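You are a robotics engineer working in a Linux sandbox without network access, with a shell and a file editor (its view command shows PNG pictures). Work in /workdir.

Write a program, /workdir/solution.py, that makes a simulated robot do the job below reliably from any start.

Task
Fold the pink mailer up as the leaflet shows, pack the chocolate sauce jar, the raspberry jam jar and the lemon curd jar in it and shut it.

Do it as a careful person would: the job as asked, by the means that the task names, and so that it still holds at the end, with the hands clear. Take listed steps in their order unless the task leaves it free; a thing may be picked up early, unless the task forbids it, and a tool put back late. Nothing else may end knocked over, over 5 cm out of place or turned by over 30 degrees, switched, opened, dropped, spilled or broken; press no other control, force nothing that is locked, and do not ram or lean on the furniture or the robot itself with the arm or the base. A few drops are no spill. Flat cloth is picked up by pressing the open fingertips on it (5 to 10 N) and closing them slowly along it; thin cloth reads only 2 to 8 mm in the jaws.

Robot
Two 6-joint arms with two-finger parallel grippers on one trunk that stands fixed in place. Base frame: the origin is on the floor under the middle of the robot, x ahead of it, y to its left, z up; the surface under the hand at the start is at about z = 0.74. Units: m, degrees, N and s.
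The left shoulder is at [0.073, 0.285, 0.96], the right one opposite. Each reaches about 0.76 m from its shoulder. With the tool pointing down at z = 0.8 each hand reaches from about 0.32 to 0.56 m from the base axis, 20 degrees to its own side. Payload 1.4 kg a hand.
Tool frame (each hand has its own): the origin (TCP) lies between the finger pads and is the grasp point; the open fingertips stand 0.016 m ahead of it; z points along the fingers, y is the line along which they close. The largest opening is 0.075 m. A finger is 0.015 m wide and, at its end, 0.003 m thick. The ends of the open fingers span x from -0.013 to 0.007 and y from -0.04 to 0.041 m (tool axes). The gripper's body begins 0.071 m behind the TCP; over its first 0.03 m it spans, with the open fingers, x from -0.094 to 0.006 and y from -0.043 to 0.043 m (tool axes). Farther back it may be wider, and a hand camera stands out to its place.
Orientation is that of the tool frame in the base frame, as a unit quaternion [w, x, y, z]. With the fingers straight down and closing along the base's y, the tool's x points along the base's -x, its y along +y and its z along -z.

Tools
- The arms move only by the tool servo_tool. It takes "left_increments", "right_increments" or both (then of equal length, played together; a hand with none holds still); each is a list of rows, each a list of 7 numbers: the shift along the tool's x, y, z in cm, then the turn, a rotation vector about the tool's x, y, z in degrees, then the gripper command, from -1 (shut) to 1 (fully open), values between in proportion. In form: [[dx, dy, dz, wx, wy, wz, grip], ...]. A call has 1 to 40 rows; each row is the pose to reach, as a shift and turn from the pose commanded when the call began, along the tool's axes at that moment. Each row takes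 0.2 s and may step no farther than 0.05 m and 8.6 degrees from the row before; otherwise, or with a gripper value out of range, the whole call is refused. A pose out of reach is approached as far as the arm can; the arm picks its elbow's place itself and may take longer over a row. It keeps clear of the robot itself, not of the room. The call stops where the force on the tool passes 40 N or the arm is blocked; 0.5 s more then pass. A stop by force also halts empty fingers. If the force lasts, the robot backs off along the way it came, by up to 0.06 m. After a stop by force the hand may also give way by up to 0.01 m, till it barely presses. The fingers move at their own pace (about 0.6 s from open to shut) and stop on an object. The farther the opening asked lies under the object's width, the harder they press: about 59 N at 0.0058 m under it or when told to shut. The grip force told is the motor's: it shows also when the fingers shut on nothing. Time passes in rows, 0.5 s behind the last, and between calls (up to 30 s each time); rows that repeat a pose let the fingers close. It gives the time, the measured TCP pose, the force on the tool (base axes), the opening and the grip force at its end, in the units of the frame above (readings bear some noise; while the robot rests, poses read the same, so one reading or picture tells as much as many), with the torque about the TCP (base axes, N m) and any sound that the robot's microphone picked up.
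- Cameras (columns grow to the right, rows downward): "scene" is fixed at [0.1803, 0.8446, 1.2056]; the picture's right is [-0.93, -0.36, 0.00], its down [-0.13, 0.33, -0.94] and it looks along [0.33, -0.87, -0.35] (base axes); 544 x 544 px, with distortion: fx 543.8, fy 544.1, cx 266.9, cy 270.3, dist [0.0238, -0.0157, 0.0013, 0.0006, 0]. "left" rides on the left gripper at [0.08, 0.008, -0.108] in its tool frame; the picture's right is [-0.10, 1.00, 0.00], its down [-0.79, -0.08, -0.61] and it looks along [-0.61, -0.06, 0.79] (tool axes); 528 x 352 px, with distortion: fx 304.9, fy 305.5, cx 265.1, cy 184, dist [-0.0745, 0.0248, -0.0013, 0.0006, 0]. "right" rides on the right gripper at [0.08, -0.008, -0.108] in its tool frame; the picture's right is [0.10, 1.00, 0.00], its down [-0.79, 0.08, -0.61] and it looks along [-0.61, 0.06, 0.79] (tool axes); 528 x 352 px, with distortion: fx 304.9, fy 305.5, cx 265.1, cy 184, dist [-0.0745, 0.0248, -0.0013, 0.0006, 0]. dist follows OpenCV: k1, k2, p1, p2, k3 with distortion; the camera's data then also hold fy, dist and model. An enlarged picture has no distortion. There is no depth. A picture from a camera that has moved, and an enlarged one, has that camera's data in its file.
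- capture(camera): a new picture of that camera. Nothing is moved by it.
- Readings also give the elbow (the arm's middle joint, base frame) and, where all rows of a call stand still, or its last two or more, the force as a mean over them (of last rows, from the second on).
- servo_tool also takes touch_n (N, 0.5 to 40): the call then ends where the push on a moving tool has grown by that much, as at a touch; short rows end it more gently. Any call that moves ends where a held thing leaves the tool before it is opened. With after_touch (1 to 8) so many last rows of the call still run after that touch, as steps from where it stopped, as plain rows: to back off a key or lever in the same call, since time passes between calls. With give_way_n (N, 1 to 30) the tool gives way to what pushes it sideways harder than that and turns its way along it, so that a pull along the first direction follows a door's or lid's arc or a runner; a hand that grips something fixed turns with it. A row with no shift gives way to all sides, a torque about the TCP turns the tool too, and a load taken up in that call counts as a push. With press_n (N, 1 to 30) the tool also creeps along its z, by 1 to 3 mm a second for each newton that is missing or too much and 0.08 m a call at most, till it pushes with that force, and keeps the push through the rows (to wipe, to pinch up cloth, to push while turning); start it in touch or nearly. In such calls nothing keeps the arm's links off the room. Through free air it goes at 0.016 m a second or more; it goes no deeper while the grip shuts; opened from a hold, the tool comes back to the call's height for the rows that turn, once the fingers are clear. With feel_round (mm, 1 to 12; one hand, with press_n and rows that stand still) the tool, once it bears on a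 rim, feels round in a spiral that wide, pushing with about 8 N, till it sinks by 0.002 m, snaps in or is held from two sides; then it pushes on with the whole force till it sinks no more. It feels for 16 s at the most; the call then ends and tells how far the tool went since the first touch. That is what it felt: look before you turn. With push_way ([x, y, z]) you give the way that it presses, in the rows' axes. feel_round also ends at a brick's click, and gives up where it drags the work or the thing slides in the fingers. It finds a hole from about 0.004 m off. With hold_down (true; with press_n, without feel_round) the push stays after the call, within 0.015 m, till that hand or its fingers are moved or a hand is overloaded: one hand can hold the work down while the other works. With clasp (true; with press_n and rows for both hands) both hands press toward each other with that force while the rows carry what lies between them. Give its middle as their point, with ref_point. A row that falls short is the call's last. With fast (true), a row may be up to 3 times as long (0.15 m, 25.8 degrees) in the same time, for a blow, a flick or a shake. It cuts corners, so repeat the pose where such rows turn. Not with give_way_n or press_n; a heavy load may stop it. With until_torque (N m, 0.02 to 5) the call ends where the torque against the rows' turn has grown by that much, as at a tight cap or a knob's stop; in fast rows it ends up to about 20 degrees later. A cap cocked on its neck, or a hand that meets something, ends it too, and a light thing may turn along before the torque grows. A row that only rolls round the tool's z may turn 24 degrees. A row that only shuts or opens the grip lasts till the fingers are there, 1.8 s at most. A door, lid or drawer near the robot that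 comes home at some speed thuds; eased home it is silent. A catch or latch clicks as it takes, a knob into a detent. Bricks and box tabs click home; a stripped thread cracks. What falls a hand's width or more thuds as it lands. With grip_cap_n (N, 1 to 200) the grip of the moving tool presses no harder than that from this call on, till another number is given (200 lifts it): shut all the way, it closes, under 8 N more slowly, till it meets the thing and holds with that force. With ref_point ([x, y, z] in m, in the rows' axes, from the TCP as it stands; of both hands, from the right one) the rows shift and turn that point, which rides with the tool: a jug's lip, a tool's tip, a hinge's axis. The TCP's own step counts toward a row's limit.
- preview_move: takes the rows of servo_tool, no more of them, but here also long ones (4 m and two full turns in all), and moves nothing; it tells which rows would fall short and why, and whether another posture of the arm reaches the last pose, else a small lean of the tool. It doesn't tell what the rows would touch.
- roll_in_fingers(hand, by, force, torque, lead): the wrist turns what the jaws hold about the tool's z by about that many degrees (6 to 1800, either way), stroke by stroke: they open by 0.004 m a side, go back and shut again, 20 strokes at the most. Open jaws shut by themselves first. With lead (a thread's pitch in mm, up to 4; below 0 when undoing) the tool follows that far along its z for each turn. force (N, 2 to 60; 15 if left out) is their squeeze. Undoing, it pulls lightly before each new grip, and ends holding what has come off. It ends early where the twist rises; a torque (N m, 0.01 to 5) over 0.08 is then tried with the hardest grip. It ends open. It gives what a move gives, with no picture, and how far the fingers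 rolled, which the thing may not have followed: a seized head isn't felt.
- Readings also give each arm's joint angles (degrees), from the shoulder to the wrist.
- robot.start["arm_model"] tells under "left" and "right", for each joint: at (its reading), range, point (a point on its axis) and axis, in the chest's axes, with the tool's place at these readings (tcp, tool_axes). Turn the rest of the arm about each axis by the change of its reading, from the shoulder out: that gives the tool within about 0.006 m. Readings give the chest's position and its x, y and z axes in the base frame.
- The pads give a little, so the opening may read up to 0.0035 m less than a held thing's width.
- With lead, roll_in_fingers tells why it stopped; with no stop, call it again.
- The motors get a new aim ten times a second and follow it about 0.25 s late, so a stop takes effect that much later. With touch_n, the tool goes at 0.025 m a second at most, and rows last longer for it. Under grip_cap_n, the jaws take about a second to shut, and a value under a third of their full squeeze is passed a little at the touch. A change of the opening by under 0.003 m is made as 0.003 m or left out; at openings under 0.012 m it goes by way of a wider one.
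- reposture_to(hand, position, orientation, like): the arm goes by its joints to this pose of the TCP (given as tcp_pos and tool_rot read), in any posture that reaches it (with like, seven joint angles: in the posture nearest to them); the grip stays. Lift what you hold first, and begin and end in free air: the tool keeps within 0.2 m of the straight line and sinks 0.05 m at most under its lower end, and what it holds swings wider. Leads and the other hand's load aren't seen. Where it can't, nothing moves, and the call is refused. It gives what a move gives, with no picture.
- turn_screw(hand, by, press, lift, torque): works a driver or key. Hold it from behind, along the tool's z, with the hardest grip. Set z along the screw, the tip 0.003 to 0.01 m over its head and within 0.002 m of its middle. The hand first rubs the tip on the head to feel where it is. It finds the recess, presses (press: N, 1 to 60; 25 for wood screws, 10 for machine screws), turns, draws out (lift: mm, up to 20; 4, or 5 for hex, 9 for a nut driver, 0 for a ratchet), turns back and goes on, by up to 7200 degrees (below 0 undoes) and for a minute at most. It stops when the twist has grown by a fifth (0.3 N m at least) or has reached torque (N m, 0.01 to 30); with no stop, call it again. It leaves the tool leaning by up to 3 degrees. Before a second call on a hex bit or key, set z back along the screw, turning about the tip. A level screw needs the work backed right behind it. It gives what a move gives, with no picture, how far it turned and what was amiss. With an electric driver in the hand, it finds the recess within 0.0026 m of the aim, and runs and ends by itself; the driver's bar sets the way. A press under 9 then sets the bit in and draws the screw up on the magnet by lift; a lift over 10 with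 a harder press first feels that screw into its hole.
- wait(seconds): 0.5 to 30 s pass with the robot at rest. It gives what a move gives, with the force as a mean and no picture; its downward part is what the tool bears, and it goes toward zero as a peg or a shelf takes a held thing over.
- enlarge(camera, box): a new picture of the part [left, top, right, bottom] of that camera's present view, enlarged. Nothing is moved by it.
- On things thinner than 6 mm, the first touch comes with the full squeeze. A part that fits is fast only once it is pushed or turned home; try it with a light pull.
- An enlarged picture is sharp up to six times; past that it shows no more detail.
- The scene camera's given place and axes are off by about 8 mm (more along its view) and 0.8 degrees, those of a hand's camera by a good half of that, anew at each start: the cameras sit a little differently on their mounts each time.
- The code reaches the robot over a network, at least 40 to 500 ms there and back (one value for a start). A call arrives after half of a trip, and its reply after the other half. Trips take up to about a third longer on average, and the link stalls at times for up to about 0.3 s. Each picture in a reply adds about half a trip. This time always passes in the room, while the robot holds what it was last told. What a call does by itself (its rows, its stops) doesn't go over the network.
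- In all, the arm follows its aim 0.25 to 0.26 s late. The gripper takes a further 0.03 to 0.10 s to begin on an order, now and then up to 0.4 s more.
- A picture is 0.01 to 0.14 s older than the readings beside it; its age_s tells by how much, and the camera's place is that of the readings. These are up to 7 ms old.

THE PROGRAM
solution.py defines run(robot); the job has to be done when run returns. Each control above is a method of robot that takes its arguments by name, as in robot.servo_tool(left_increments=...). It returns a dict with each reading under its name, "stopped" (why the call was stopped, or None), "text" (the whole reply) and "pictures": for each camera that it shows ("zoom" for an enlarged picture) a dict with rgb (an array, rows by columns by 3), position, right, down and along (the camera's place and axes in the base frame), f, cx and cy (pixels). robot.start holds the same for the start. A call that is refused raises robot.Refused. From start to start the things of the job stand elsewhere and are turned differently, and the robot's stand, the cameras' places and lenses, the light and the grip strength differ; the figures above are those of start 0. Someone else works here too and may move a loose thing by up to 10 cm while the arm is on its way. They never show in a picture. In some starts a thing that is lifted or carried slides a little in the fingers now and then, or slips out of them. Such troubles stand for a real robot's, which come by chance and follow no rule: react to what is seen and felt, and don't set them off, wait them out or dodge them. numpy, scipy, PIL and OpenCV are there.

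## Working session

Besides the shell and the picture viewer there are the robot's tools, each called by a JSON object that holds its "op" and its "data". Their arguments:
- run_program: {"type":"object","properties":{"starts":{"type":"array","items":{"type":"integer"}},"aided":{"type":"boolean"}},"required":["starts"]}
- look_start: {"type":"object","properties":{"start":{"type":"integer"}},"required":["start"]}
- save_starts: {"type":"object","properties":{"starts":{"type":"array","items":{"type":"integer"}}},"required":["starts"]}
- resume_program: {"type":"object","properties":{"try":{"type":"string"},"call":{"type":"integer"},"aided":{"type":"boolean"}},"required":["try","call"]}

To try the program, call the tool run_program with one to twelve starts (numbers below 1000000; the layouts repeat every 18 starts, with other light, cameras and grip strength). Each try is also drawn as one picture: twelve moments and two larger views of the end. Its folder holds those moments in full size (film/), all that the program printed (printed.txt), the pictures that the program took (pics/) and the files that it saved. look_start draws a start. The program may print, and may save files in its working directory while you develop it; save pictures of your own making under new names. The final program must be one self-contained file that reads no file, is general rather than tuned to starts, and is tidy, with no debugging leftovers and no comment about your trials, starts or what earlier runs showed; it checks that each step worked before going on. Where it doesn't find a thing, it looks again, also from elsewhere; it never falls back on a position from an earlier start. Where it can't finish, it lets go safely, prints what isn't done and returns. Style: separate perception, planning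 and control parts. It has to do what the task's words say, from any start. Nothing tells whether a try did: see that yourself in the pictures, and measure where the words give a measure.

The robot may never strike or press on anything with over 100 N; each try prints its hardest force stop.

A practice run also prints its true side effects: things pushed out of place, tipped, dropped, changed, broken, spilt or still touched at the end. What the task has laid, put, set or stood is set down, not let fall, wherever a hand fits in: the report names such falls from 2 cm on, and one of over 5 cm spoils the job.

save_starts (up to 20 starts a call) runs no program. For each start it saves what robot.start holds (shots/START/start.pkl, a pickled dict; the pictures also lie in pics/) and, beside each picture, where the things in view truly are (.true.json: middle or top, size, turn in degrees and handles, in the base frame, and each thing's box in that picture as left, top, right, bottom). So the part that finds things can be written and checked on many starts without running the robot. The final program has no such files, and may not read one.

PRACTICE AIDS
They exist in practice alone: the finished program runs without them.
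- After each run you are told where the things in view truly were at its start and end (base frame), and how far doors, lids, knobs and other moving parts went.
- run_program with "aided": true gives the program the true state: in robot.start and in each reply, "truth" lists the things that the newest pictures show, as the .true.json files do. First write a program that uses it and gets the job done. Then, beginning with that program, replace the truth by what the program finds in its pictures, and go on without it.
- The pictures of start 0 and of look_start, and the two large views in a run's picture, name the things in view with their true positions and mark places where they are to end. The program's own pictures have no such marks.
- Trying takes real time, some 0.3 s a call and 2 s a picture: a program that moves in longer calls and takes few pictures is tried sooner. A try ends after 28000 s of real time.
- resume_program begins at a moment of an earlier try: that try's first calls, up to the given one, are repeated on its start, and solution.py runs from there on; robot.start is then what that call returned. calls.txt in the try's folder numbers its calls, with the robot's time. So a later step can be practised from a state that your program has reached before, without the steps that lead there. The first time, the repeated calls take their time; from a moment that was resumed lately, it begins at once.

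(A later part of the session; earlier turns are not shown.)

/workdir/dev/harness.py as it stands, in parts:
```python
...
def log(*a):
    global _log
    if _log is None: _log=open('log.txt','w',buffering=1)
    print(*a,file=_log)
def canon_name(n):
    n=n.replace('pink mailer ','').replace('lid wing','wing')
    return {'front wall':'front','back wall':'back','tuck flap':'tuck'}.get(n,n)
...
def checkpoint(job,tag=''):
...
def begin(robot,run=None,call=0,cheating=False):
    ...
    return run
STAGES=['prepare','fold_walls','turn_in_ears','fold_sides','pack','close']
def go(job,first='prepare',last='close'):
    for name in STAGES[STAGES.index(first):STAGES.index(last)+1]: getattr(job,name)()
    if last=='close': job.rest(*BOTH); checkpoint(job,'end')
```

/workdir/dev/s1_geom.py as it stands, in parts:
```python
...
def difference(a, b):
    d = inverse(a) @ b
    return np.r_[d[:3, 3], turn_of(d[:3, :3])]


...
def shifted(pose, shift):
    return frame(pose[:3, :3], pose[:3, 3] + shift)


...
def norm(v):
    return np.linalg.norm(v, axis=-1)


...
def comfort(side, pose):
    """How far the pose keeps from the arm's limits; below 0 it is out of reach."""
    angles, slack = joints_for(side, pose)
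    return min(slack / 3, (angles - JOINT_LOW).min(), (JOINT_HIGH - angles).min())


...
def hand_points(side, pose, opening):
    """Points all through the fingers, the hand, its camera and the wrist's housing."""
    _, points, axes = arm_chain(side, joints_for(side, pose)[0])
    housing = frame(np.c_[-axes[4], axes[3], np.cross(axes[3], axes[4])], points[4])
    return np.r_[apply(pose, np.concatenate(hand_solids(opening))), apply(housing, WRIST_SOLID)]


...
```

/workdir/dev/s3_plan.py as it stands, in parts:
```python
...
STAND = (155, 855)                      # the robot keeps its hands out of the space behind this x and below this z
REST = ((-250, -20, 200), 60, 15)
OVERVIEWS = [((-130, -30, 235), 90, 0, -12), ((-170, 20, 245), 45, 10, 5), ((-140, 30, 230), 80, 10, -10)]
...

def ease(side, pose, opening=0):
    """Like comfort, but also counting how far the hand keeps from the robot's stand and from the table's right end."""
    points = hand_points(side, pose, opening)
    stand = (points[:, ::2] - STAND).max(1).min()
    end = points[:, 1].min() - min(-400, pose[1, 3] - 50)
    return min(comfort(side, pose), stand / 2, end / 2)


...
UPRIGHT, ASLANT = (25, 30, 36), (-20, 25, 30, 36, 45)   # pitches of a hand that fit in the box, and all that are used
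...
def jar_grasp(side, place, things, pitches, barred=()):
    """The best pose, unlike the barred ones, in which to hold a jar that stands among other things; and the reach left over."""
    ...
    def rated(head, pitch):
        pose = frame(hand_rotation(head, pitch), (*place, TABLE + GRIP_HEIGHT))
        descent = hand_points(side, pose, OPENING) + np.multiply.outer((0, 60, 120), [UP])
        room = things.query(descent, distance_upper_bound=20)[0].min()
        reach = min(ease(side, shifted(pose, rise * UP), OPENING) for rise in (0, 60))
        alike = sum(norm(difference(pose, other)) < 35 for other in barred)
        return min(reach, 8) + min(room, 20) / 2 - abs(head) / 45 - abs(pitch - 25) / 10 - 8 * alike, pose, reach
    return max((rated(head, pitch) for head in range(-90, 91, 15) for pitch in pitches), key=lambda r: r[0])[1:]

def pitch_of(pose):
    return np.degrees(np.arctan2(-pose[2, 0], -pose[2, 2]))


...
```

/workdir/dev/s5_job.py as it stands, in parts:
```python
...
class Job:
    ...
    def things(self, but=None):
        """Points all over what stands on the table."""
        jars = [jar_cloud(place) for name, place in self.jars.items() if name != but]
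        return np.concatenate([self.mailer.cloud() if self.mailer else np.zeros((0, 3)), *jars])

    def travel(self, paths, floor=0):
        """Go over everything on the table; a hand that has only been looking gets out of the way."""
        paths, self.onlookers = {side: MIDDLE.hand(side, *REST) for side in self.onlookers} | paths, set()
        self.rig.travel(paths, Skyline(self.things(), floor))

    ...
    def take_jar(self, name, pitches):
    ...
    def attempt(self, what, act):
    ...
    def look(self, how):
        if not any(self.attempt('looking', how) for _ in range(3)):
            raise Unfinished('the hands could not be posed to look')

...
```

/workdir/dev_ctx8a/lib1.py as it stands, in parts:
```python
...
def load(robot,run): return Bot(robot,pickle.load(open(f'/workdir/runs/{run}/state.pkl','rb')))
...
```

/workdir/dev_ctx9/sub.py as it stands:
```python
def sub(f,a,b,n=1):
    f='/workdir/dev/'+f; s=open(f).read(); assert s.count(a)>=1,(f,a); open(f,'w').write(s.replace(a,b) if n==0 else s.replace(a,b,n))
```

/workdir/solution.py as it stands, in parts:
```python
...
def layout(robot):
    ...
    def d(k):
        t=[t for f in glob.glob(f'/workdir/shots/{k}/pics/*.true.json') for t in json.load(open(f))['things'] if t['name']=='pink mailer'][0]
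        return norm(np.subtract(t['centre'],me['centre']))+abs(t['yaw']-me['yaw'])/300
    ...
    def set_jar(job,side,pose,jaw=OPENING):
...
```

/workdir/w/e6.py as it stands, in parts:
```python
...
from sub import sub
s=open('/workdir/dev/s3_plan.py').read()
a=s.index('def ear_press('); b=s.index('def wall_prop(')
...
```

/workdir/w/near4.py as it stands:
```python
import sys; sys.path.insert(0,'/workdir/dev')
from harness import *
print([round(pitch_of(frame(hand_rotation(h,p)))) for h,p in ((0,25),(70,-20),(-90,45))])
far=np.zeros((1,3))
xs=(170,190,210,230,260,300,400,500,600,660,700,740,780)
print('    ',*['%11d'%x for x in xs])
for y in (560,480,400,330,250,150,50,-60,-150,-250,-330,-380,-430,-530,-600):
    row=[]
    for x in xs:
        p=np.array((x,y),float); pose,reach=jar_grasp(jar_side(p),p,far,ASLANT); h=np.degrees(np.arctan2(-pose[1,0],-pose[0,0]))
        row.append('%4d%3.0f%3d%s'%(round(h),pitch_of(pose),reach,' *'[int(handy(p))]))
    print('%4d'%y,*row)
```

```bash
cd /workdir && python3 - <<'E'
import sys; sys.path.insert(0,'dev')
from sub import sub
sub('s3_plan.py','''def ease(side, pose, opening=0):
    """Like comfort, but also counting how far the hand keeps from the robot's stand and from the table's right end."""
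    points = hand_points(side, pose, opening)
    stand = (points[:, ::2] - STAND).max(1).min()
    end = points[:, 1].min() - min(-400, pose[1, 3] - 50)
    return min(comfort(side, pose), stand / 2, end / 2)
''','''def ease(side, pose, opening=0, end=RIGHT_END):
    """Like comfort, but also counting how far the hand keeps from the robot's stand and from the table's right end."""
    points = hand_points(side, pose, opening)
    stand = (points[:, ::2] - STAND).max(1).min()
    return min(comfort(side, pose), stand / 2, (points[:, 1].min() - min(end, pose[1, 3] - 50)) / 2)
''')
sub('s3_plan.py',"REST = ((","RIGHT_END = -400                        # beyond this y there may be a wall\nREST = ((")
sub('s3_plan.py',"""        alike = sum(norm(difference(pose, other)) < 35 for other in barred)
        return min(reach, 8) + min(room, 20) / 2 - abs(head) / 45 - abs(pitch - 25) / 10 - 8 * alike, pose, reach
""","""        risk = 3 * max(4 - ease(side, pose, OPENING, -np.inf), 0) + 8 * sum(norm(difference(pose, other)) < 35 for other in barred)
        return min(reach, 8) + min(room, 20) / 2 - abs(head) / 45 - abs(pitch - 25) / 10 - risk, pose, reach
""")
E
time python3 w/near4.py | sed -n '2p;5,6p;12,16p'
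cat > dev/nearjar.py <<'E'
import sys; sys.path.insert(0,'/workdir/dev')
from harness import *
import json, glob
PLANS={10:[(185,360)],17:[(205,-370)],16:[(180,-305),(200,275)],6:[(215,-380),(190,400)]}
def layout(robot):
    me=[t for t in robot.start['truth'] if t['name']=='pink mailer'][0]
    def d(k):
        t=[t for f in glob.glob(f'/workdir/shots/{k}/pics/*.true.json') for t in json.load(open(f))['things'] if t['name']=='pink mailer'][0]
        return norm(np.subtract(t['centre'],me['centre']))+abs(t['yaw']-me['yaw'])/300
    return min(PLANS,key=d)
def shift(job,name,spot,pitches):
    side,pose=job.take_jar(name,pitches)
    pose,_=jar_grasp(side,np.array(spot,float),job.things(),[pitch_of(pose)])
    job.travel({side:shifted(pose,18*UP)},10); job.set_jar(side,pose)
@guarded
def run(robot):
    plan=PLANS[layout(robot)]; job=begin(robot); go(job,last='fold_sides')
    for spot in plan:
        near=np.array((265,330*np.sign(spot[1]))); name=min(job.jars,key=lambda n:norm(job.jars[n]-near))
        log('INJECT',name,spot)
        if job.jars[name][0]>300: job.attempt('inject',lambda:shift(job,name,near,ASLANT)); job.look(job.find_jars)
        job.attempt('inject',lambda:shift(job,name,spot,[-20])); job.look(job.find_jars); checkpoint(job,'packing inject')
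    job.look(job.survey)
    go(job,'pack')
E
cp dev/nearjar.py solution.py; python3 -c "
import sys; sys.path.insert(0,'/workdir'); import solution"; python3 dev/dry.py 5 10 17 2>&1 | cut -c1-150
```

```text
             170         190         210         230         260         300         400         500         600         660         700         740         780
 400    0-20  2     0-20 12     0-20 13    90 25  7    75 25 19*  -45 25 11*    0 25 46*    0 25 43*    0 25 12*    0 36  8*    0 45  7    15 45 -5     0 45-18 
 330    0-20  2     0-20 12     0-20 13    90 25  7   -75 25 19*  -45 25 11*    0 25 42*    0 25 47*    0 25 15*    0 36 11*    0 45  9     0 45 -3     0 45-16 
-250    0-20  2     0-20 12     0-20 13     0-20 16   -75 25 19*  -45 25 11*    0 25 43*    0 25 45*    0 25 14*    0 36 10*    0 45  9     0 45 -3     0 45-16 
-330    0-20  2    15-20  7    30-20 10   -90 30  7   -90 30  8*  -90 30  8*  -90 30  8*  -90 30  8*    0 25  5*    0 36  5*    0 45  5     0 45 -3     0 45-16 
-380    0-20 -4    15-20 -2    30-20  0   -90 45  7   -90 45 11*  -90 45 11*  -90 45 11*  -90 45 11*  -75 45  4   -60 45  0     0 45 -4     0 45 -4     0 45-17 
-430    0-20 -6    15-20 -2    30-20  0   -90 45  7   -90 45 11*  -90 45 11*  -90 45 11*  -90 45 11*  -75 45  4   -60 45  0     0 45 -4   -15 45 -7   -15 45-20 
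-530    0-20-12    15-20 -2    30-20  0   -90 45  7   -90 45 11*  -90 45 11*  -90 45 11*  -90 45 11*  -75 45  4     0 45 -4   -15 45 -6   -15 45-15   -15 45-28 
5 260,330* 270,-330* 363,-368      jar  0 cf 11 gd  19 leaf  62 y  480 | jar  0 cf 11 gd  21 leaf 169 y -397 gap (213, 'finger', 'finger') rows 361
   pack                            jar 99 cf 11 gd  39 leaf 171 y  480 | jar 99 cf 11 gd  18 leaf 172 y -410 gap (86, 'hand', 'hand') rows 442
10 260,330* 477,-530 627,-243      jar  0 cf 11 gd  39 leaf  67 y  480 | jar209 cf 11 gd  17 leaf 210 y -368 gap (213, 'finger', 'finger') rows 263
   pack                            jar 99 cf 11 gd  39 leaf 171 y  480 | jar 99 cf 11 gd  63 leaf 151 y -573 gap (86, 'hand', 'hand') rows 427
17 471,467 440,-340* 270,-330*     jar145 cf 11 gd  17 leaf  64 y  349 | jar  0 cf 11 gd  28 leaf 179 y -400 gap (212, 'hand', 'hand') rows 346
   pack                            jar 99 cf 11 gd  63 leaf  74 y  528 | jar 99 cf 11 gd  19 leaf 172 y -383 gap (86, 'hand', 'hand') rows 444
real	0m31.845s
user	0m31.897s
sys	0m0.055s
```

{"op": "run_program", "data": {"starts": [316,305,304,294], "aided": true}}

```text
start 316: the program ran to its end; ended at 2021 s after 1086 calls; force stops 0; side effects: none; picture: runs/097_start316/film.png
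truly, at the start (base frame, m): pink mailer middle [0.257, -0.124, 0.741], turned -98.0 degrees; chocolate sauce jar middle [0.477, -0.53, 0.759], turned -128.0 degrees; pink mailer inside top [0.261, -0.124, 0.743], turned -98.0 degrees; raspberry jam jar middle [0.398, 0.117, 0.759], turned 70.0 degrees; lemon curd jar middle [0.627, -0.243, 0.759], turned 54.0 degrees; pink mailer left outer wall middle [0.277, 0.01, 0.741], turned to -0.0 degrees (shut 90.0, open 0.0); pink mailer left wall top middle [0.282, 0.044, 0.741], turned to 0.0 degrees (shut 90.0, open 0.0); pink mailer left inner wall middle [0.287, 0.078, 0.741], turned to 0.0 degrees (shut 90.0, open 0.0); pink mailer left back ear middle [0.361, -0.013, 0.741], turned to 0.0 degrees (shut 90.0, open 0.0); pink mailer left front ear middle [0.189, 0.012, 0.741], turned to -0.0 degrees (shut 90.0, open 0.0); pink mailer back wall middle [0.344, -0.137, 0.741], turned to -0.0 degrees (shut 90.0, open 0.0); pink mailer front wall middle [0.17, -0.111, 0.741], turned to 0.0 degrees (shut 90.0, open 0.0); pink mailer left lid wing middle [0.447, -0.036, 0.741], turned to 0.0 degrees (shut 90.0, open 0.0); pink mailer right back ear middle [0.324, -0.26, 0.741], turned to 0.0 degrees (shut 90.0, open 0.0); pink mailer right outer wall middle [0.237, -0.257, 0.741], turned to -0.0 degrees (shut 90.0, open 0.0); pink mailer right wall top middle [0.232, -0.292, 0.741], turned to 0.0 degrees (shut 90.0, open 0.0)
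truly, at the end (base frame, m): pink mailer middle [0.373, 0.035, 0.741], turned -93.0 degrees; pink mailer left wall top middle [0.378, 0.135, 0.805], turned to 90.3 degrees (shut 90.0, open 0.0); pink mailer left outer wall middle [0.378, 0.138, 0.773], turned to 89.6 degrees (shut 90.0, open 0.0); pink mailer left lid wing middle [0.378, 0.123, 0.779], turned to 98.8 degrees (shut 90.0, open 0.0); pink mailer left inner wall middle [0.378, 0.131, 0.773], turned to 89.0 degrees (shut 90.0, open 0.0); pink mailer right wall top middle [0.369, -0.065, 0.805], turned to 90.0 degrees (shut 90.0, open 0.0); pink mailer lid middle [0.374, 0.035, 0.802], turned to 91.2 degrees (shut 90.0, open 0.0); pink mailer right outer wall middle [0.368, -0.069, 0.773], turned to 89.6 degrees (shut 90.0, open 0.0); pink mailer right inner wall middle [0.369, -0.062, 0.774], turned to 89.3 degrees (shut 90.0, open 0.0); pink mailer right lid wing middle [0.37, -0.054, 0.779], turned to 99.1 degrees (shut 90.0, open 0.0); pink mailer front wall middle [0.316, 0.037, 0.773], turned to 89.2 degrees (shut 90.0, open 0.0); pink mailer tuck flap middle [0.319, 0.037, 0.772], turned to 88.4 degrees (shut 90.0, open 0.0); pink mailer back wall middle [0.429, 0.032, 0.773], turned to 91.2 degrees (shut 90.0, open 0.0); mailer leaflet middle [0.656, 0.234, 0.873], turned -84.0 degrees
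truly, parts that move: pink mailer left outer wall turns from 90 (shut) to 0 (open) degrees: -0 at the start, -14 to 90.5 on the way, 89.6 at the end; pink mailer left wall top turns from 90 (shut) to 0 (open) degrees: 0 at the start, -1.8 to 99 on the way, 90.3 at the end; pink mailer left inner wall turns from 90 (shut) to 0 (open) degrees: 0 at the start, -1.7 to 109.1 on the way, 89 at the end; pink mailer left back ear turns from 90 (shut) to 0 (open) degrees: 0 at the start, -22.1 to 172 on the way, 89.5 at the end; pink mailer left front ear turns from 90 (shut) to 0 (open) degrees: -0 at the start, -9.5 to 171.9 on the way, 89.5 at the end; pink mailer back wall turns from 90 (shut) to 0 (open) degrees: -0 at the start, -0.1 to 146.6 on the way, 91.2 at the end; pink mailer front wall turns from 90 (shut) to 0 (open) degrees: 0 at the start, 0 to 142.9 on the way, 89.2 at the end; pink mailer left lid wing turns from 90 (shut) to 0 (open) degrees: 0 at the start, -3.9 to 172 on the way, 98.8 at the end
making room: the raspberry jam jar is not in the fingers

start 305: the program ran to its end; ended at 1693 s after 1044 calls; force stops 0; side effects: none; picture: runs/097_start305/film.png
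truly, at the start (base frame, m): pink mailer middle [0.293, -0.003, 0.741], turned -59.0 degrees; chocolate sauce jar middle [0.574, -0.261, 0.759], turned -173.0 degrees; pink mailer inside top [0.296, -0.001, 0.743], turned -59.0 degrees; raspberry jam jar middle [0.471, 0.467, 0.759], turned -145.0 degrees; lemon curd jar middle [0.489, -0.231, 0.759], turned -58.0 degrees; pink mailer left back ear middle [0.303, 0.149, 0.741], turned to 0.0 degrees (shut 90.0, open 0.0); pink mailer left outer wall middle [0.223, 0.113, 0.741], turned to -0.0 degrees (shut 90.0, open 0.0); pink mailer left wall top middle [0.205, 0.143, 0.741], turned to 0.0 degrees (shut 90.0, open 0.0); pink mailer left lid wing middle [0.383, 0.186, 0.741], turned to 0.0 degrees (shut 90.0, open 0.0); pink mailer left inner wall middle [0.188, 0.172, 0.741], turned to 0.0 degrees (shut 90.0, open 0.0); pink mailer back wall middle [0.369, 0.043, 0.741], turned to -0.0 degrees (shut 90.0, open 0.0); pink mailer lid middle [0.442, 0.087, 0.741], turned to -0.0 degrees (shut 90.0, open 0.0); pink mailer left front ear middle [0.154, 0.06, 0.741], turned to -0.0 degrees (shut 90.0, open 0.0); pink mailer front wall middle [0.218, -0.048, 0.741], turned to 0.0 degrees (shut 90.0, open 0.0); pink mailer tuck flap middle [0.513, 0.13, 0.741], turned to -0.0 degrees (shut 90.0, open 0.0); pink mailer right back ear middle [0.432, -0.065, 0.741], turned to 0.0 degrees (shut 90.0, open 0.0)
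truly, at the end (base frame, m): pink mailer left wall top middle [0.364, 0.151, 0.805], turned to 90.3 degrees (shut 90.0, open 0.0); pink mailer left outer wall middle [0.364, 0.154, 0.773], turned to 89.6 degrees (shut 90.0, open 0.0); pink mailer left lid wing middle [0.365, 0.139, 0.779], turned to 99.4 degrees (shut 90.0, open 0.0); pink mailer left inner wall middle [0.364, 0.147, 0.773], turned to 89.1 degrees (shut 90.0, open 0.0); pink mailer right wall top middle [0.36, -0.05, 0.805], turned to 89.0 degrees (shut 90.0, open 0.0); pink mailer lid middle [0.363, 0.05, 0.802], turned to 91.2 degrees (shut 90.0, open 0.0); pink mailer right outer wall middle [0.36, -0.053, 0.773], turned to 89.6 degrees (shut 90.0, open 0.0); pink mailer right inner wall middle [0.36, -0.046, 0.774], turned to 90.4 degrees (shut 90.0, open 0.0); pink mailer right lid wing middle [0.361, -0.039, 0.779], turned to 96.6 degrees (shut 90.0, open 0.0); pink mailer front wall middle [0.305, 0.052, 0.773], turned to 89.2 degrees (shut 90.0, open 0.0); pink mailer tuck flap middle [0.308, 0.051, 0.772], turned to 88.4 degrees (shut 90.0, open 0.0); pink mailer back wall middle [0.418, 0.049, 0.773], turned to 91.2 degrees (shut 90.0, open 0.0); mailer leaflet middle [0.717, 0.419, 0.873], turned -83.0 degrees
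truly, parts that move: pink mailer left back ear turns from 90 (shut) to 0 (open) degrees: 0 at the start, -19.9 to 172 on the way, 89.5 at the end; pink mailer left outer wall turns from 90 (shut) to 0 (open) degrees: -0 at the start, -0.1 to 90.5 on the way, 89.6 at the end; pink mailer left wall top turns from 90 (shut) to 0 (open) degrees: 0 at the start, -1.7 to 99 on the way, 90.3 at the end; pink mailer left lid wing turns from 90 (shut) to 0 (open) degrees: 0 at the start, 0 to 172 on the way, 99.4 at the end; pink mailer left inner wall turns from 90 (shut) to 0 (open) degrees: 0 at the start, -1.4 to 110.3 on the way, 89.1 at the end; pink mailer back wall turns from 90 (shut) to 0 (open) degrees: -0 at the start, -0.3 to 145.8 on the way, 91.2 at the end; pink mailer lid turns from 90 (shut) to 0 (open) degrees: -0 at the start, -42.3 to 91.2 on the way, 91.2 at the end; pink mailer left front ear turns from 90 (shut) to 0 (open) degrees: -0 at the start, -9.1 to 171.2 on the way, 89.5 at the end
packing the jars: the raspberry jam jar seems to have been moved
packing the jars: the lemon curd jar seems to have been moved

start 304: the program ran to its end; ended at 1807 s after 1211 calls; force stops 0; side effects: none; picture: runs/097_start304/film.png
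truly, at the start (base frame, m): pink mailer middle [0.295, -0.053, 0.741], turned -69.0 degrees; chocolate sauce jar middle [0.397, -0.354, 0.759], turned 111.0 degrees; pink mailer inside top [0.299, -0.051, 0.743], turned -69.0 degrees; raspberry jam jar middle [0.487, 0.166, 0.759], turned 23.0 degrees; lemon curd jar middle [0.531, -0.318, 0.759], turned -153.0 degrees; pink mailer left outer wall middle [0.246, 0.073, 0.741], turned to -0.0 degrees (shut 90.0, open 0.0); pink mailer left wall top middle [0.233, 0.106, 0.741], turned to 0.0 degrees (shut 90.0, open 0.0); pink mailer left back ear middle [0.33, 0.095, 0.741], turned to 0.0 degrees (shut 90.0, open 0.0); pink mailer left front ear middle [0.169, 0.032, 0.741], turned to -0.0 degrees (shut 90.0, open 0.0); pink mailer back wall middle [0.377, -0.02, 0.741], turned to -0.0 degrees (shut 90.0, open 0.0); pink mailer front wall middle [0.213, -0.085, 0.741], turned to 0.0 degrees (shut 90.0, open 0.0); pink mailer left inner wall middle [0.221, 0.138, 0.741], turned to 0.0 degrees (shut 90.0, open 0.0); pink mailer right wall top middle [0.357, -0.211, 0.741], turned to 0.0 degrees (shut 90.0, open 0.0); pink mailer right inner wall middle [0.369, -0.243, 0.741], turned to 0.0 degrees (shut 90.0, open 0.0); pink mailer right front ear middle [0.26, -0.201, 0.741], turned to -0.0 degrees (shut 90.0, open 0.0); pink mailer right outer wall middle [0.344, -0.178, 0.741], turned to -0.0 degrees (shut 90.0, open 0.0)
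truly, at the end (base frame, m): pink mailer left wall top middle [0.367, 0.156, 0.805], turned to 90.3 degrees (shut 90.0, open 0.0); pink mailer left outer wall middle [0.367, 0.159, 0.773], turned to 89.6 degrees (shut 90.0, open 0.0); pink mailer left lid wing middle [0.368, 0.144, 0.779], turned to 98.8 degrees (shut 90.0, open 0.0); pink mailer left inner wall middle [0.367, 0.152, 0.773], turned to 89.0 degrees (shut 90.0, open 0.0); pink mailer right wall top middle [0.367, -0.045, 0.805], turned to 89.8 degrees (shut 90.0, open 0.0); pink mailer lid middle [0.368, 0.055, 0.802], turned to 91.2 degrees (shut 90.0, open 0.0); pink mailer right outer wall middle [0.367, -0.048, 0.773], turned to 89.6 degrees (shut 90.0, open 0.0); pink mailer right inner wall middle [0.367, -0.041, 0.774], turned to 89.5 degrees (shut 90.0, open 0.0); pink mailer right lid wing middle [0.368, -0.034, 0.779], turned to 97.2 degrees (shut 90.0, open 0.0); pink mailer front wall middle [0.31, 0.055, 0.773], turned to 89.2 degrees (shut 90.0, open 0.0); pink mailer tuck flap middle [0.313, 0.055, 0.772], turned to 88.4 degrees (shut 90.0, open 0.0); pink mailer back wall middle [0.423, 0.055, 0.773], turned to 91.2 degrees (shut 90.0, open 0.0); mailer leaflet middle [0.69, 0.245, 0.873], turned -72.0 degrees
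truly, parts that move: pink mailer left outer wall turns from 90 (shut) to 0 (open) degrees: -0 at the start, -0.3 to 90.4 on the way, 89.6 at the end; pink mailer left wall top turns from 90 (shut) to 0 (open) degrees: 0 at the start, -1.7 to 98.4 on the way, 90.3 at the end; pink mailer left back ear turns from 90 (shut) to 0 (open) degrees: 0 at the start, -17.2 to 172 on the way, 89.5 at the end; pink mailer left front ear turns from 90 (shut) to 0 (open) degrees: -0 at the start, -8.8 to 171.9 on the way, 89.5 at the end; pink mailer back wall turns from 90 (shut) to 0 (open) degrees: -0 at the start, -0.1 to 144.7 on the way, 91.2 at the end; pink mailer front wall turns from 90 (shut) to 0 (open) degrees: 0 at the start, 0 to 142.3 on the way, 89.2 at the end; pink mailer left inner wall turns from 90 (shut) to 0 (open) degrees: 0 at the start, -1.5 to 109.6 on the way, 89 at the end; pink mailer right wall top turns from 90 (shut) to 0 (open) degrees: 0 at the start, -0.5 to 99.2 on the way, 89.8 at the end

start 294: the program ran to its end; ended at 1242 s after 838 calls; force stops 0; side effects: gift jam on the floor; gift jam was dropped, not set down; picture: runs/097_start294/film.png
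truly, at the start (base frame, m): pink mailer middle [0.304, -0.095, 0.741], turned -72.0 degrees; chocolate sauce jar middle [0.478, -0.391, 0.759], turned -12.0 degrees; pink mailer inside top [0.308, -0.093, 0.743], turned -72.0 degrees; raspberry jam jar middle [0.448, 0.233, 0.759], turned -64.0 degrees; lemon curd jar middle [0.565, -0.253, 0.759], turned 125.0 degrees; pink mailer left outer wall middle [0.263, 0.034, 0.741], turned to -0.0 degrees (shut 90.0, open 0.0); pink mailer left wall top middle [0.252, 0.067, 0.741], turned to 0.0 degrees (shut 90.0, open 0.0); pink mailer left front ear middle [0.183, -0.002, 0.741], turned to -0.0 degrees (shut 90.0, open 0.0); pink mailer left back ear middle [0.348, 0.051, 0.741], turned to 0.0 degrees (shut 90.0, open 0.0); pink mailer left inner wall middle [0.242, 0.1, 0.741], turned to 0.0 degrees (shut 90.0, open 0.0); pink mailer front wall middle [0.22, -0.121, 0.741], turned to 0.0 degrees (shut 90.0, open 0.0); pink mailer back wall middle [0.388, -0.068, 0.741], turned to -0.0 degrees (shut 90.0, open 0.0); pink mailer right outer wall middle [0.345, -0.223, 0.741], turned to -0.0 degrees (shut 90.0, open 0.0); pink mailer right wall top middle [0.355, -0.256, 0.741], turned to 0.0 degrees (shut 90.0, open 0.0); pink mailer right front ear middle [0.259, -0.24, 0.741], turned to -0.0 degrees (shut 90.0, open 0.0); pink mailer right inner wall middle [0.366, -0.289, 0.741], turned to 0.0 degrees (shut 90.0, open 0.0)
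truly, at the end (base frame, m): pink mailer middle [0.346, 0.051, 0.741], turned -78.0 degrees; chocolate sauce jar middle [0.478, -0.391, 0.759], turned -12.0 degrees; pink mailer inside top [0.35, 0.052, 0.743], turned -78.0 degrees; lemon curd jar middle [0.233, -0.369, 0.759], turned 124.0 degrees; pink mailer left lid wing middle [0.397, 0.18, 0.856], turned to 0.3 degrees (shut 90.0, open 0.0); pink mailer tuck flap middle [0.449, 0.073, 0.934], turned to -0.2 degrees (shut 90.0, open 0.0); pink mailer left wall top middle [0.325, 0.149, 0.805], turned to 89.4 degrees (shut 90.0, open 0.0); pink mailer lid middle [0.421, 0.067, 0.856], turned to -19.5 degrees (shut 90.0, open 0.0); pink mailer right lid wing middle [0.445, -0.046, 0.856], turned to 0.2 degrees (shut 90.0, open 0.0); pink mailer right wall top middle [0.367, -0.047, 0.805], turned to 90.0 degrees (shut 90.0, open 0.0); pink mailer left inner wall middle [0.326, 0.145, 0.774], turned to 89.9 degrees (shut 90.0, open 0.0); pink mailer left outer wall middle [0.324, 0.152, 0.773], turned to 89.6 degrees (shut 90.0, open 0.0); pink mailer right front ear middle [0.336, -0.053, 0.772], turned to 89.5 degrees (shut 90.0, open 0.0); pink mailer right outer wall middle [0.368, -0.05, 0.773], turned to 89.6 degrees (shut 90.0, open 0.0); pink mailer right inner wall middle [0.366, -0.043, 0.774], turned to 89.3 degrees (shut 90.0, open 0.0); pink mailer front wall middle [0.291, 0.039, 0.773], turned to 89.8 degrees (shut 90.0, open 0.0)
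truly, parts that move: pink mailer left outer wall turns from 90 (shut) to 0 (open) degrees: -0 at the start, -0.6 to 90.5 on the way, 89.6 at the end; pink mailer left wall top turns from 90 (shut) to 0 (open) degrees: 0 at the start, -1.7 to 98.8 on the way, 89.4 at the end; pink mailer left front ear turns from 90 (shut) to 0 (open) degrees: -0 at the start, -9.7 to 170.7 on the way, 89.5 at the end; pink mailer left back ear turns from 90 (shut) to 0 (open) degrees: 0 at the start, -18.5 to 172 on the way, 89.5 at the end; pink mailer left inner wall turns from 90 (shut) to 0 (open) degrees: 0 at the start, -1.5 to 111.2 on the way, 89.9 at the end; pink mailer front wall turns from 90 (shut) to 0 (open) degrees: 0 at the start, 0 to 142.6 on the way, 89.8 at the end; pink mailer back wall turns from 90 (shut) to 0 (open) degrees: -0 at the start, -0.1 to 145.3 on the way, 89.2 at the end; pink mailer right outer wall turns from 90 (shut) to 0 (open) degrees: -0 at the start, -0 to 90.5 on the way, 89.6 at the end
inject: a hand did not get to its place
```

```bash
cd /workdir; for k in 316 305 304 294; do echo "=== $k"; awk '/INJECT/{f=1} /folding the left wing/{f=0} f' runs/097_start$k/log.txt | grep -E "INJECT|TROUBLE|STOP|FAILED|took|jars .*true|OOR|close look|leant" | sed -E 's/ \([0-9]+ -?[0-9]+ -?[0-9]+\) .*//; s/\| true.*//' | cut -c1-130; done
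```

```text
=== 316
INJECT raspberry jam jar (185, 360)
   close look 0.55 [-1.  0.]
#661 took raspberry jam jar l [-327   72   23] miss [0 0 1] w42.6/27 F [0 0 1]
   close look 0.51 [0. 1.]
#684 took raspberry jam jar l [-263 -112   24] miss [ 1 -2  0] w42.6/26 F [0 0 0]
   jars choc [ 479. -519.] lemo [ 623. -229.] rasp [182. 361.] 
   close look 0.49 [ 0. -3.]
#784 took raspberry jam jar l [-305 -190   24] miss [1 0 0] w42.6/26 F [1 0 1]
   jars choc [ 481. -521.] lemo [ 624. -230.] rasp [261. 351.] 
   close look 0.55 [-2. -3.]
#819 took raspberry jam jar l [-298 -112   24] miss [0 2 0] w42.6/27 F [0 0 0]
   jars choc [ 481. -520.] lemo [ 624. -229.] rasp in [-48.  11.] 
   close look 0.51 [1. 2.]
#858 took lemon curd jar r [-263  277   22] miss [-1  1  2] w42.6/26 F [0 0 1]
   jars choc [ 481. -521.] rasp in [-48.  11.] lemo in [  0. -11.] 
   close look 0.41 [-1. -4.]
#897 took chocolate sauce jar r [-559  160   20] miss [-1  1  4] w42.6/27 F [ 1 -3  1]
   jars rasp in [-48.  11.] lemo in [  0. -11.] choc in [48. 11.] 
=== 305
INJECT lemon curd jar (205, -370)
   close look 0.57 [-1.  2.]
#604 took lemon curd jar r [-383  -93   23] miss [-1  2  1] w42.6/27 F [ 0 -1  0]
   jars rasp [476. 459.] choc [ 446. -341.] lemo [ 207. -378.] 
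   close look 0.24 [-3.  1.]
TROUBLE the raspberry jam jar seems to have been moved
   jars rasp [475. 459.] choc [ 445. -341.] lemo [684. 156.] 
   close look 0.24 [0. 1.]
#712 took raspberry jam jar l [-409  132   23] miss [0 0 1] w42.6/28 F [-1  1  2]
   jars choc [ 446. -341.] lemo [684. 159.] rasp in [-48.  11.] 
   close look 0.34 [ -9. -14.]
TROUBLE the lemon curd jar seems to have been moved
   jars choc [ 446. -341.] lemo [ 207. -376.] rasp in [-48.  11.] 
   close look 0.55 [1. 5.]
#791 took lemon curd jar r [-418 -166   23] miss [0 1 1] w42.8/29 F [0 0 0]
   jars choc [ 446. -341.] lemo [ 266. -341.] rasp in [-48.  11.] 
   close look 0.51 [-4. -1.]
#825 took lemon curd jar r [-385 -106   24] miss [0 0 0] w42.4/29 F [0 0 1]
   jars choc [ 446. -341.] rasp in [-48.  11.] lemo in [  0. -11.] 
   close look 0.34 [-1.  2.]
#861 took chocolate sauce jar r [-388   84   23] miss [1 1 1] w42.4/28 F [0 1 1]
   jars rasp in [-48.  11.] lemo in [  0. -11.] choc in [48. 11.] 
=== 304
INJECT chocolate sauce jar (180, -305)
   close look 0.46 [-2. -1.]
#651 took chocolate sauce jar r [-426   31   24] miss [1 1 0] w42.6/29 F [ 0 -1  0]
   close look 0.51 [0. 1.]
#673 took chocolate sauce jar r [-389  -84   24] miss [-1  1  0] w42.6/30 F [-1  0  0]
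   jars rasp [454. 380.] lemo [ 466. -339.] choc [ 183. -306.] 
INJECT raspberry jam jar (200, 275)
   close look 0.56 [-1.  0.]
#713 took raspberry jam jar l [-325   85   22] miss [1 2 2] w42.6/29 F [-1 -1  0]
   close look 0.55 [1. 1.]
#751 took raspberry jam jar l [-268  -97   24] miss [-1 -1  0] w42.6/29 F [ 0  0 -1]
   jars lemo [ 467. -339.] choc [ 183. -307.] rasp [199. 277.] 
   close look 0.53 [ 1. -3.]
#850 took raspberry jam jar l [-233 -155   23] miss [0 1 1] w42.6/30 F [ 1 -1 -1]
   jars lemo [ 466. -339.] choc [ 182. -307.] rasp [260. 331.] 
   close look 0.58 [ 0. -1.]
#900 took raspberry jam jar l [-284  -92   24] miss [-1  0  0] w42.3/29 F [ 0 -1  0]
   jars lemo [ 466. -338.] choc [ 182. -307.] rasp in [-48.  11.] 
   close look 0.51 [-1.  2.]
#953 took chocolate sauce jar r [-354 -176   24] miss [-1  2  0] w42.6/29 F [0 0 0]
   jars lemo [ 465. -339.] choc [ 260. -322.] rasp in [-48.  11.] 
   close look 0.48 [-2.  0.]
#988 took chocolate sauce jar r [-370  -96   24] miss [0 0 0] w42.6/29 F [0 1 1]
   jars lemo [ 466. -339.] rasp in [-48.  11.] choc in [ -0. -11.] 
   close look 0.56 [-3. -1.]
#1024 took lemon curd jar r [-384  117   23] miss [0 1 1] w42.3/29 F [0 0 0]
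   jars rasp in [-48.  11.] choc in [ -0. -11.] lemo in [48. 11.] 
=== 294
INJECT lemon curd jar (215, -380)
   close look 0.59 [-3. -4.]
#637 took lemon curd jar r [-382   67   22] miss [0 2 2] w42.7/28 F [ 0 -1  0]
   close look 0.57 [0. 3.]
#659 took lemon curd jar r [-365 -127   23] miss [1 0 1] w42.9/28 F [ 0 -1  1]
   jars choc [ 459. -417.] rasp [453. 381.] lemo [ 215. -385.] 
INJECT raspberry jam jar (190, 400)
   close look 0.55 [1. 1.]
TROUBLE a hand did not get to its place
   close look 0.57 [4. 1.]
#733 took raspberry jam jar l [-388  141   21] miss [1 1 3] w42.9/28 F [0 0 0]
#735  > left hand OOR: row 9 (row 9: the arm would meet the robot's body; short by 0.009 m and 1.0 degrees)
#737  > left hand OOR: row 1 (row 1: the arm would meet the robot's body; short by 0.011 m and 1.0 degrees)
#739  > left hand OOR: row 1 (row 1: the arm would meet the robot's body; short by 0.025 m and 3.0 degrees)
#741  > left hand OOR: row 1 (row 1: the arm would meet the robot's body; short by 0.015 m and 2.0 degrees)
#743  > left hand OOR: row 1 (row 1: the arm would meet the robot's body; short by 0.016 m and 3.0 degrees)
#745  > left hand OOR: row 2 (row 2: the arm would meet the robot's body; short by 0.004 m and 1.0 degrees)
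#747  > left hand OOR: row 2 (row 2: the arm would meet the robot's body; short by 0.004 m and 1.0 degrees)
#749  > left hand OOR: row 2 (row 2: the arm would meet the robot's body; short by 0.003 m and 1.0 degrees)
#751  > left hand OOR: row 1 (row 1: the arm would meet the robot's body; short by 0.018 m and 3.0 degrees)
#753  > left hand OOR: row 1 (row 1: the arm would meet the robot's body; short by 0.01 m and 1.0 degrees)
   jars choc [ 459. -417.] lemo [ 215. -385.] rasp [753.  23.] 
FAILED Unfinished('the raspberry jam jar was not found')
```

```bash
cd /workdir && awk '/INJECT/{f=1} /folding the left wing/{f=0} f' runs/097_start305/log.txt | grep -E "  jar |CK|TROUBLE" | cut -c1-80 | head -36; echo; grep -h "  jar " runs/09[4-7]*/log.txt | awk '{n=$2; s=$(NF-2); if($NF=="None") s=$(NF-1); if (s+0==0) s=$(NF-3); print n, s}' | grep -v " jar" | sort | awk '{a[$1]=a[$1]" "$2} END{for(k in a){n=split(a[k],v," "); print k,n, v[1],v[int(n*.05)+1],v[int(n*.1)+1],v[int(n*.2)+1],v[int(n*.5)+1],v[n]}}'; grep -h "close look" runs/09[4-7]*/log.txt | awk '{print $3}' | sort -n | head -14 | tr '\n' ' '
```

```text
   jar raspberry jam jar 0.60 [476. 459.]
   jar chocolate sauce jar 0.50 [ 446. -341.]
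   jar lemon curd jar 0.00 None
   jar None 0.29 [640. 620.]
   jar lemon curd jar 0.00 None
   jar None 0.42 [698. 184.]
   jar lemon curd jar 0.65 [ 207. -378.]
== CK 637 packing inject t=1070.5 (365 57 -90) 
== CK 673 opening the lid t=1123.7 (361 46 -88) lid:-20
   jar raspberry jam jar 0.60 [477. 459.]
   jar chocolate sauce jar 0.47 [ 446. -341.]
   jar lemon curd jar 0.00 None
   jar None 0.50 [684. 156.]
TROUBLE the raspberry jam jar seems to have been moved
   jar raspberry jam jar 0.60 [475. 459.]
   jar chocolate sauce jar 0.47 [ 445. -341.]
   jar lemon curd jar 0.00 None
   jar None 0.50 [684. 156.]
== CK 706 packing the jars t=1169.5 (361 46 -88) lid:-20
   jar raspberry jam jar 0.75 [371.7  92.1]
   jar chocolate sauce jar 0.50 [ 446. -341.]
   jar lemon curd jar 0.00 None
   jar None 0.51 [684. 159.]
== CK 744 packing the jars t=1227.9 (363 47 -89) lid:-19
TROUBLE the lemon curd jar seems to have been moved
   jar raspberry jam jar 0.75 [371.9  92.1]
   jar chocolate sauce jar 0.50 [ 446. -341.]
   jar lemon curd jar 0.00 None
   jar None 0.36 [641. 212.]
   jar lemon curd jar 0.00 None
   jar None 0.36 [641. 212.]
   jar lemon curd jar 0.68 [ 207. -376.]
== CK 785 packing the jars t=1287.5 (363 47 -89) lid:-19
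   jar raspberry jam jar 0.74 [372.8  91.3]
   jar chocolate sauce jar 0.48 [ 446. -341.]
   jar lemon curd jar 0.68 [ 266. -341.]

chocolate 165 0.23 0.25 0.47 0.50 0.52 0.67
raspberry 170 0.25 0.26 0.46 0.59 0.69 jam
None 62 0.16 0.17 0.17 0.23 0.36 0.63
lemon 189 0.64 0.66 0.66 0.67 0.69 curd
0.12 0.15 0.15 0.17 0.24 0.24 0.26 0.28 0.28 0.30 0.31 0.34 0.34 0.34 
```

```bash
cd /workdir && for f in runs/08[69]*/log.txt runs/09[3567]*/log.txt; do echo $(echo $f | cut -c6-17) $(grep -E " (closed|rolled|pinched) r |TROUBLE the front|passed its limit" $f | head -12 | sed -E 's/^#[0-9]+ (.)[a-z]* r .* w([0-9.]+\/[0-9]+) F [^(]*\([^)]*\) *(front:([0-9]+))?.*/\1\2:\4/; s/.*passed.*/STOP/; s/TROUBLE.*/T/' | uniq | tr '\n' ' ' | cut -c1-170); done
```

```text
086_start234 c66.8/7: r45.1/0:10 c58.8/12:9 r57.7/13:63 c32.5/9:54 r5.3/19:126 p2.1/59:90
086_start238 c65.4/10: r43.8/0:7 c59.1/14:6 r58.5/9:60 c2.7/14:81 p2.1/57:89
086_start247 c67.9/9: r42.8/0:11 STOP c65.0/7:11 r57.6/12:65 c51.2/14:31 r41.3/12:91 p2.1/51:92
086_start251 c68.0/7: r43.0/0:12 c59.9/12:12 r49.3/8:70 c2.5/15:81 p2.2/59:88
089_start239 c64.4/8: r43.2/0:10 c58.8/11:9 r57.6/14:63 c53.6/9:28 r42.4/8:90 STOP c2.4/31:82 p2.4/30:88 STOP
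089_start240 c66.5/9: r44.5/0:9 c61.0/9:9 r57.0/10:64 c2.5/29:82 p2.5/29:88 STOP
089_start241 c67.1/8: r43.9/0:9 c58.9/14:8 r58.1/10:62 c53.8/11:27 r49.5/9:82 c2.9/12:80 p2.9/12:87
089_start243 c67.2/12: r45.1/0:8 c59.5/9:7 r58.3/10:61 c3.1/10:80 p3.1/10:86
093_start245 c68.8/6: r45.4/0:10 c60.5/9:10 r57.8/10:65 c2.5/16:82 p2.2/54:89
093_start246 STOP c65.1/9: r43.0/0:11 c59.2/7:9 r58.0/9:64 c2.5/17:81 p2.1/53:88
093_start248 c68.8/9: r44.1/0:8 c61.2/11:8 r57.8/11:62 c2.7/19:81 p2.7/19:88
093_start249 c69.1/8: r44.3/0:10 STOP c67.0/7:10 r57.2/12:63 c19.8/4:66 r6.5/19: p2.2/54:89
095_start277 c68.0/10: r46.0/0:13 c60.0/12:13 r46.8/9:73 c51.2/10:32 r42.2/0:97 c42.0/0:48 c41.8/0:48 c42.6/2:48 T
095_start280 c61.9/10: r58.5/10:54 c56.7/11:21 r50.4/10:76 c2.3/29:81 p2.3/28:87
095_start283 c66.2/12: r44.1/0:12 c59.0/9:9 r58.0/10:63 c54.4/11:27 r50.0/9:81 c33.1/2:53 r5.0/18:125 p2.2/51:90
095_start287 c65.6/9: r44.0/0:8 c58.8/12:8 r57.6/12:62 c54.4/9:26 r44.8/9:86 c2.8/14:81 p2.0/59:88
096_start291 c67.2/8: r45.6/0:10 c59.4/6:8 r58.2/10:62 c2.3/29:82 p2.3/30:88
096_start292 c66.0/8: r43.0/0:7 c61.2/11:7 r58.1/11:61 c2.6/14:81 p2.2/59:88
096_start298 c68.4/10: r43.3/0:10 c60.9/10:10 r57.9/9:64 c36.3/7:49 r4.0/19:129 p1.9/56:90
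096_start300 c66.3/7: r44.6/0:14 c58.6/11:11 r57.7/12:66 c51.5/14:31 r45.0/9:89 c2.5/17:82 p2.2/53:88
097_start294 c66.4/10: r43.1/0:10 c60.5/7:10 r57.9/12:64 c53.5/10:28 r42.9/8:90 c2.4/23:82 p2.4/23:88
097_start304 c69.3/8: r42.6/0:8 c65.7/9:7 r57.9/11:61 c37.2/4:49 r4.2/16:130 p2.1/50:91
097_start305 c66.4/8: r45.1/0:6 c56.3/12:5 r56.1/12:60 c35.9/5:50 r3.8/19:131 p2.1/59:90
097_start316 c68.7/7: r43.5/0:11 c60.9/9:11 r57.4/13:66 c2.6/19:81 p2.6/18:88
```

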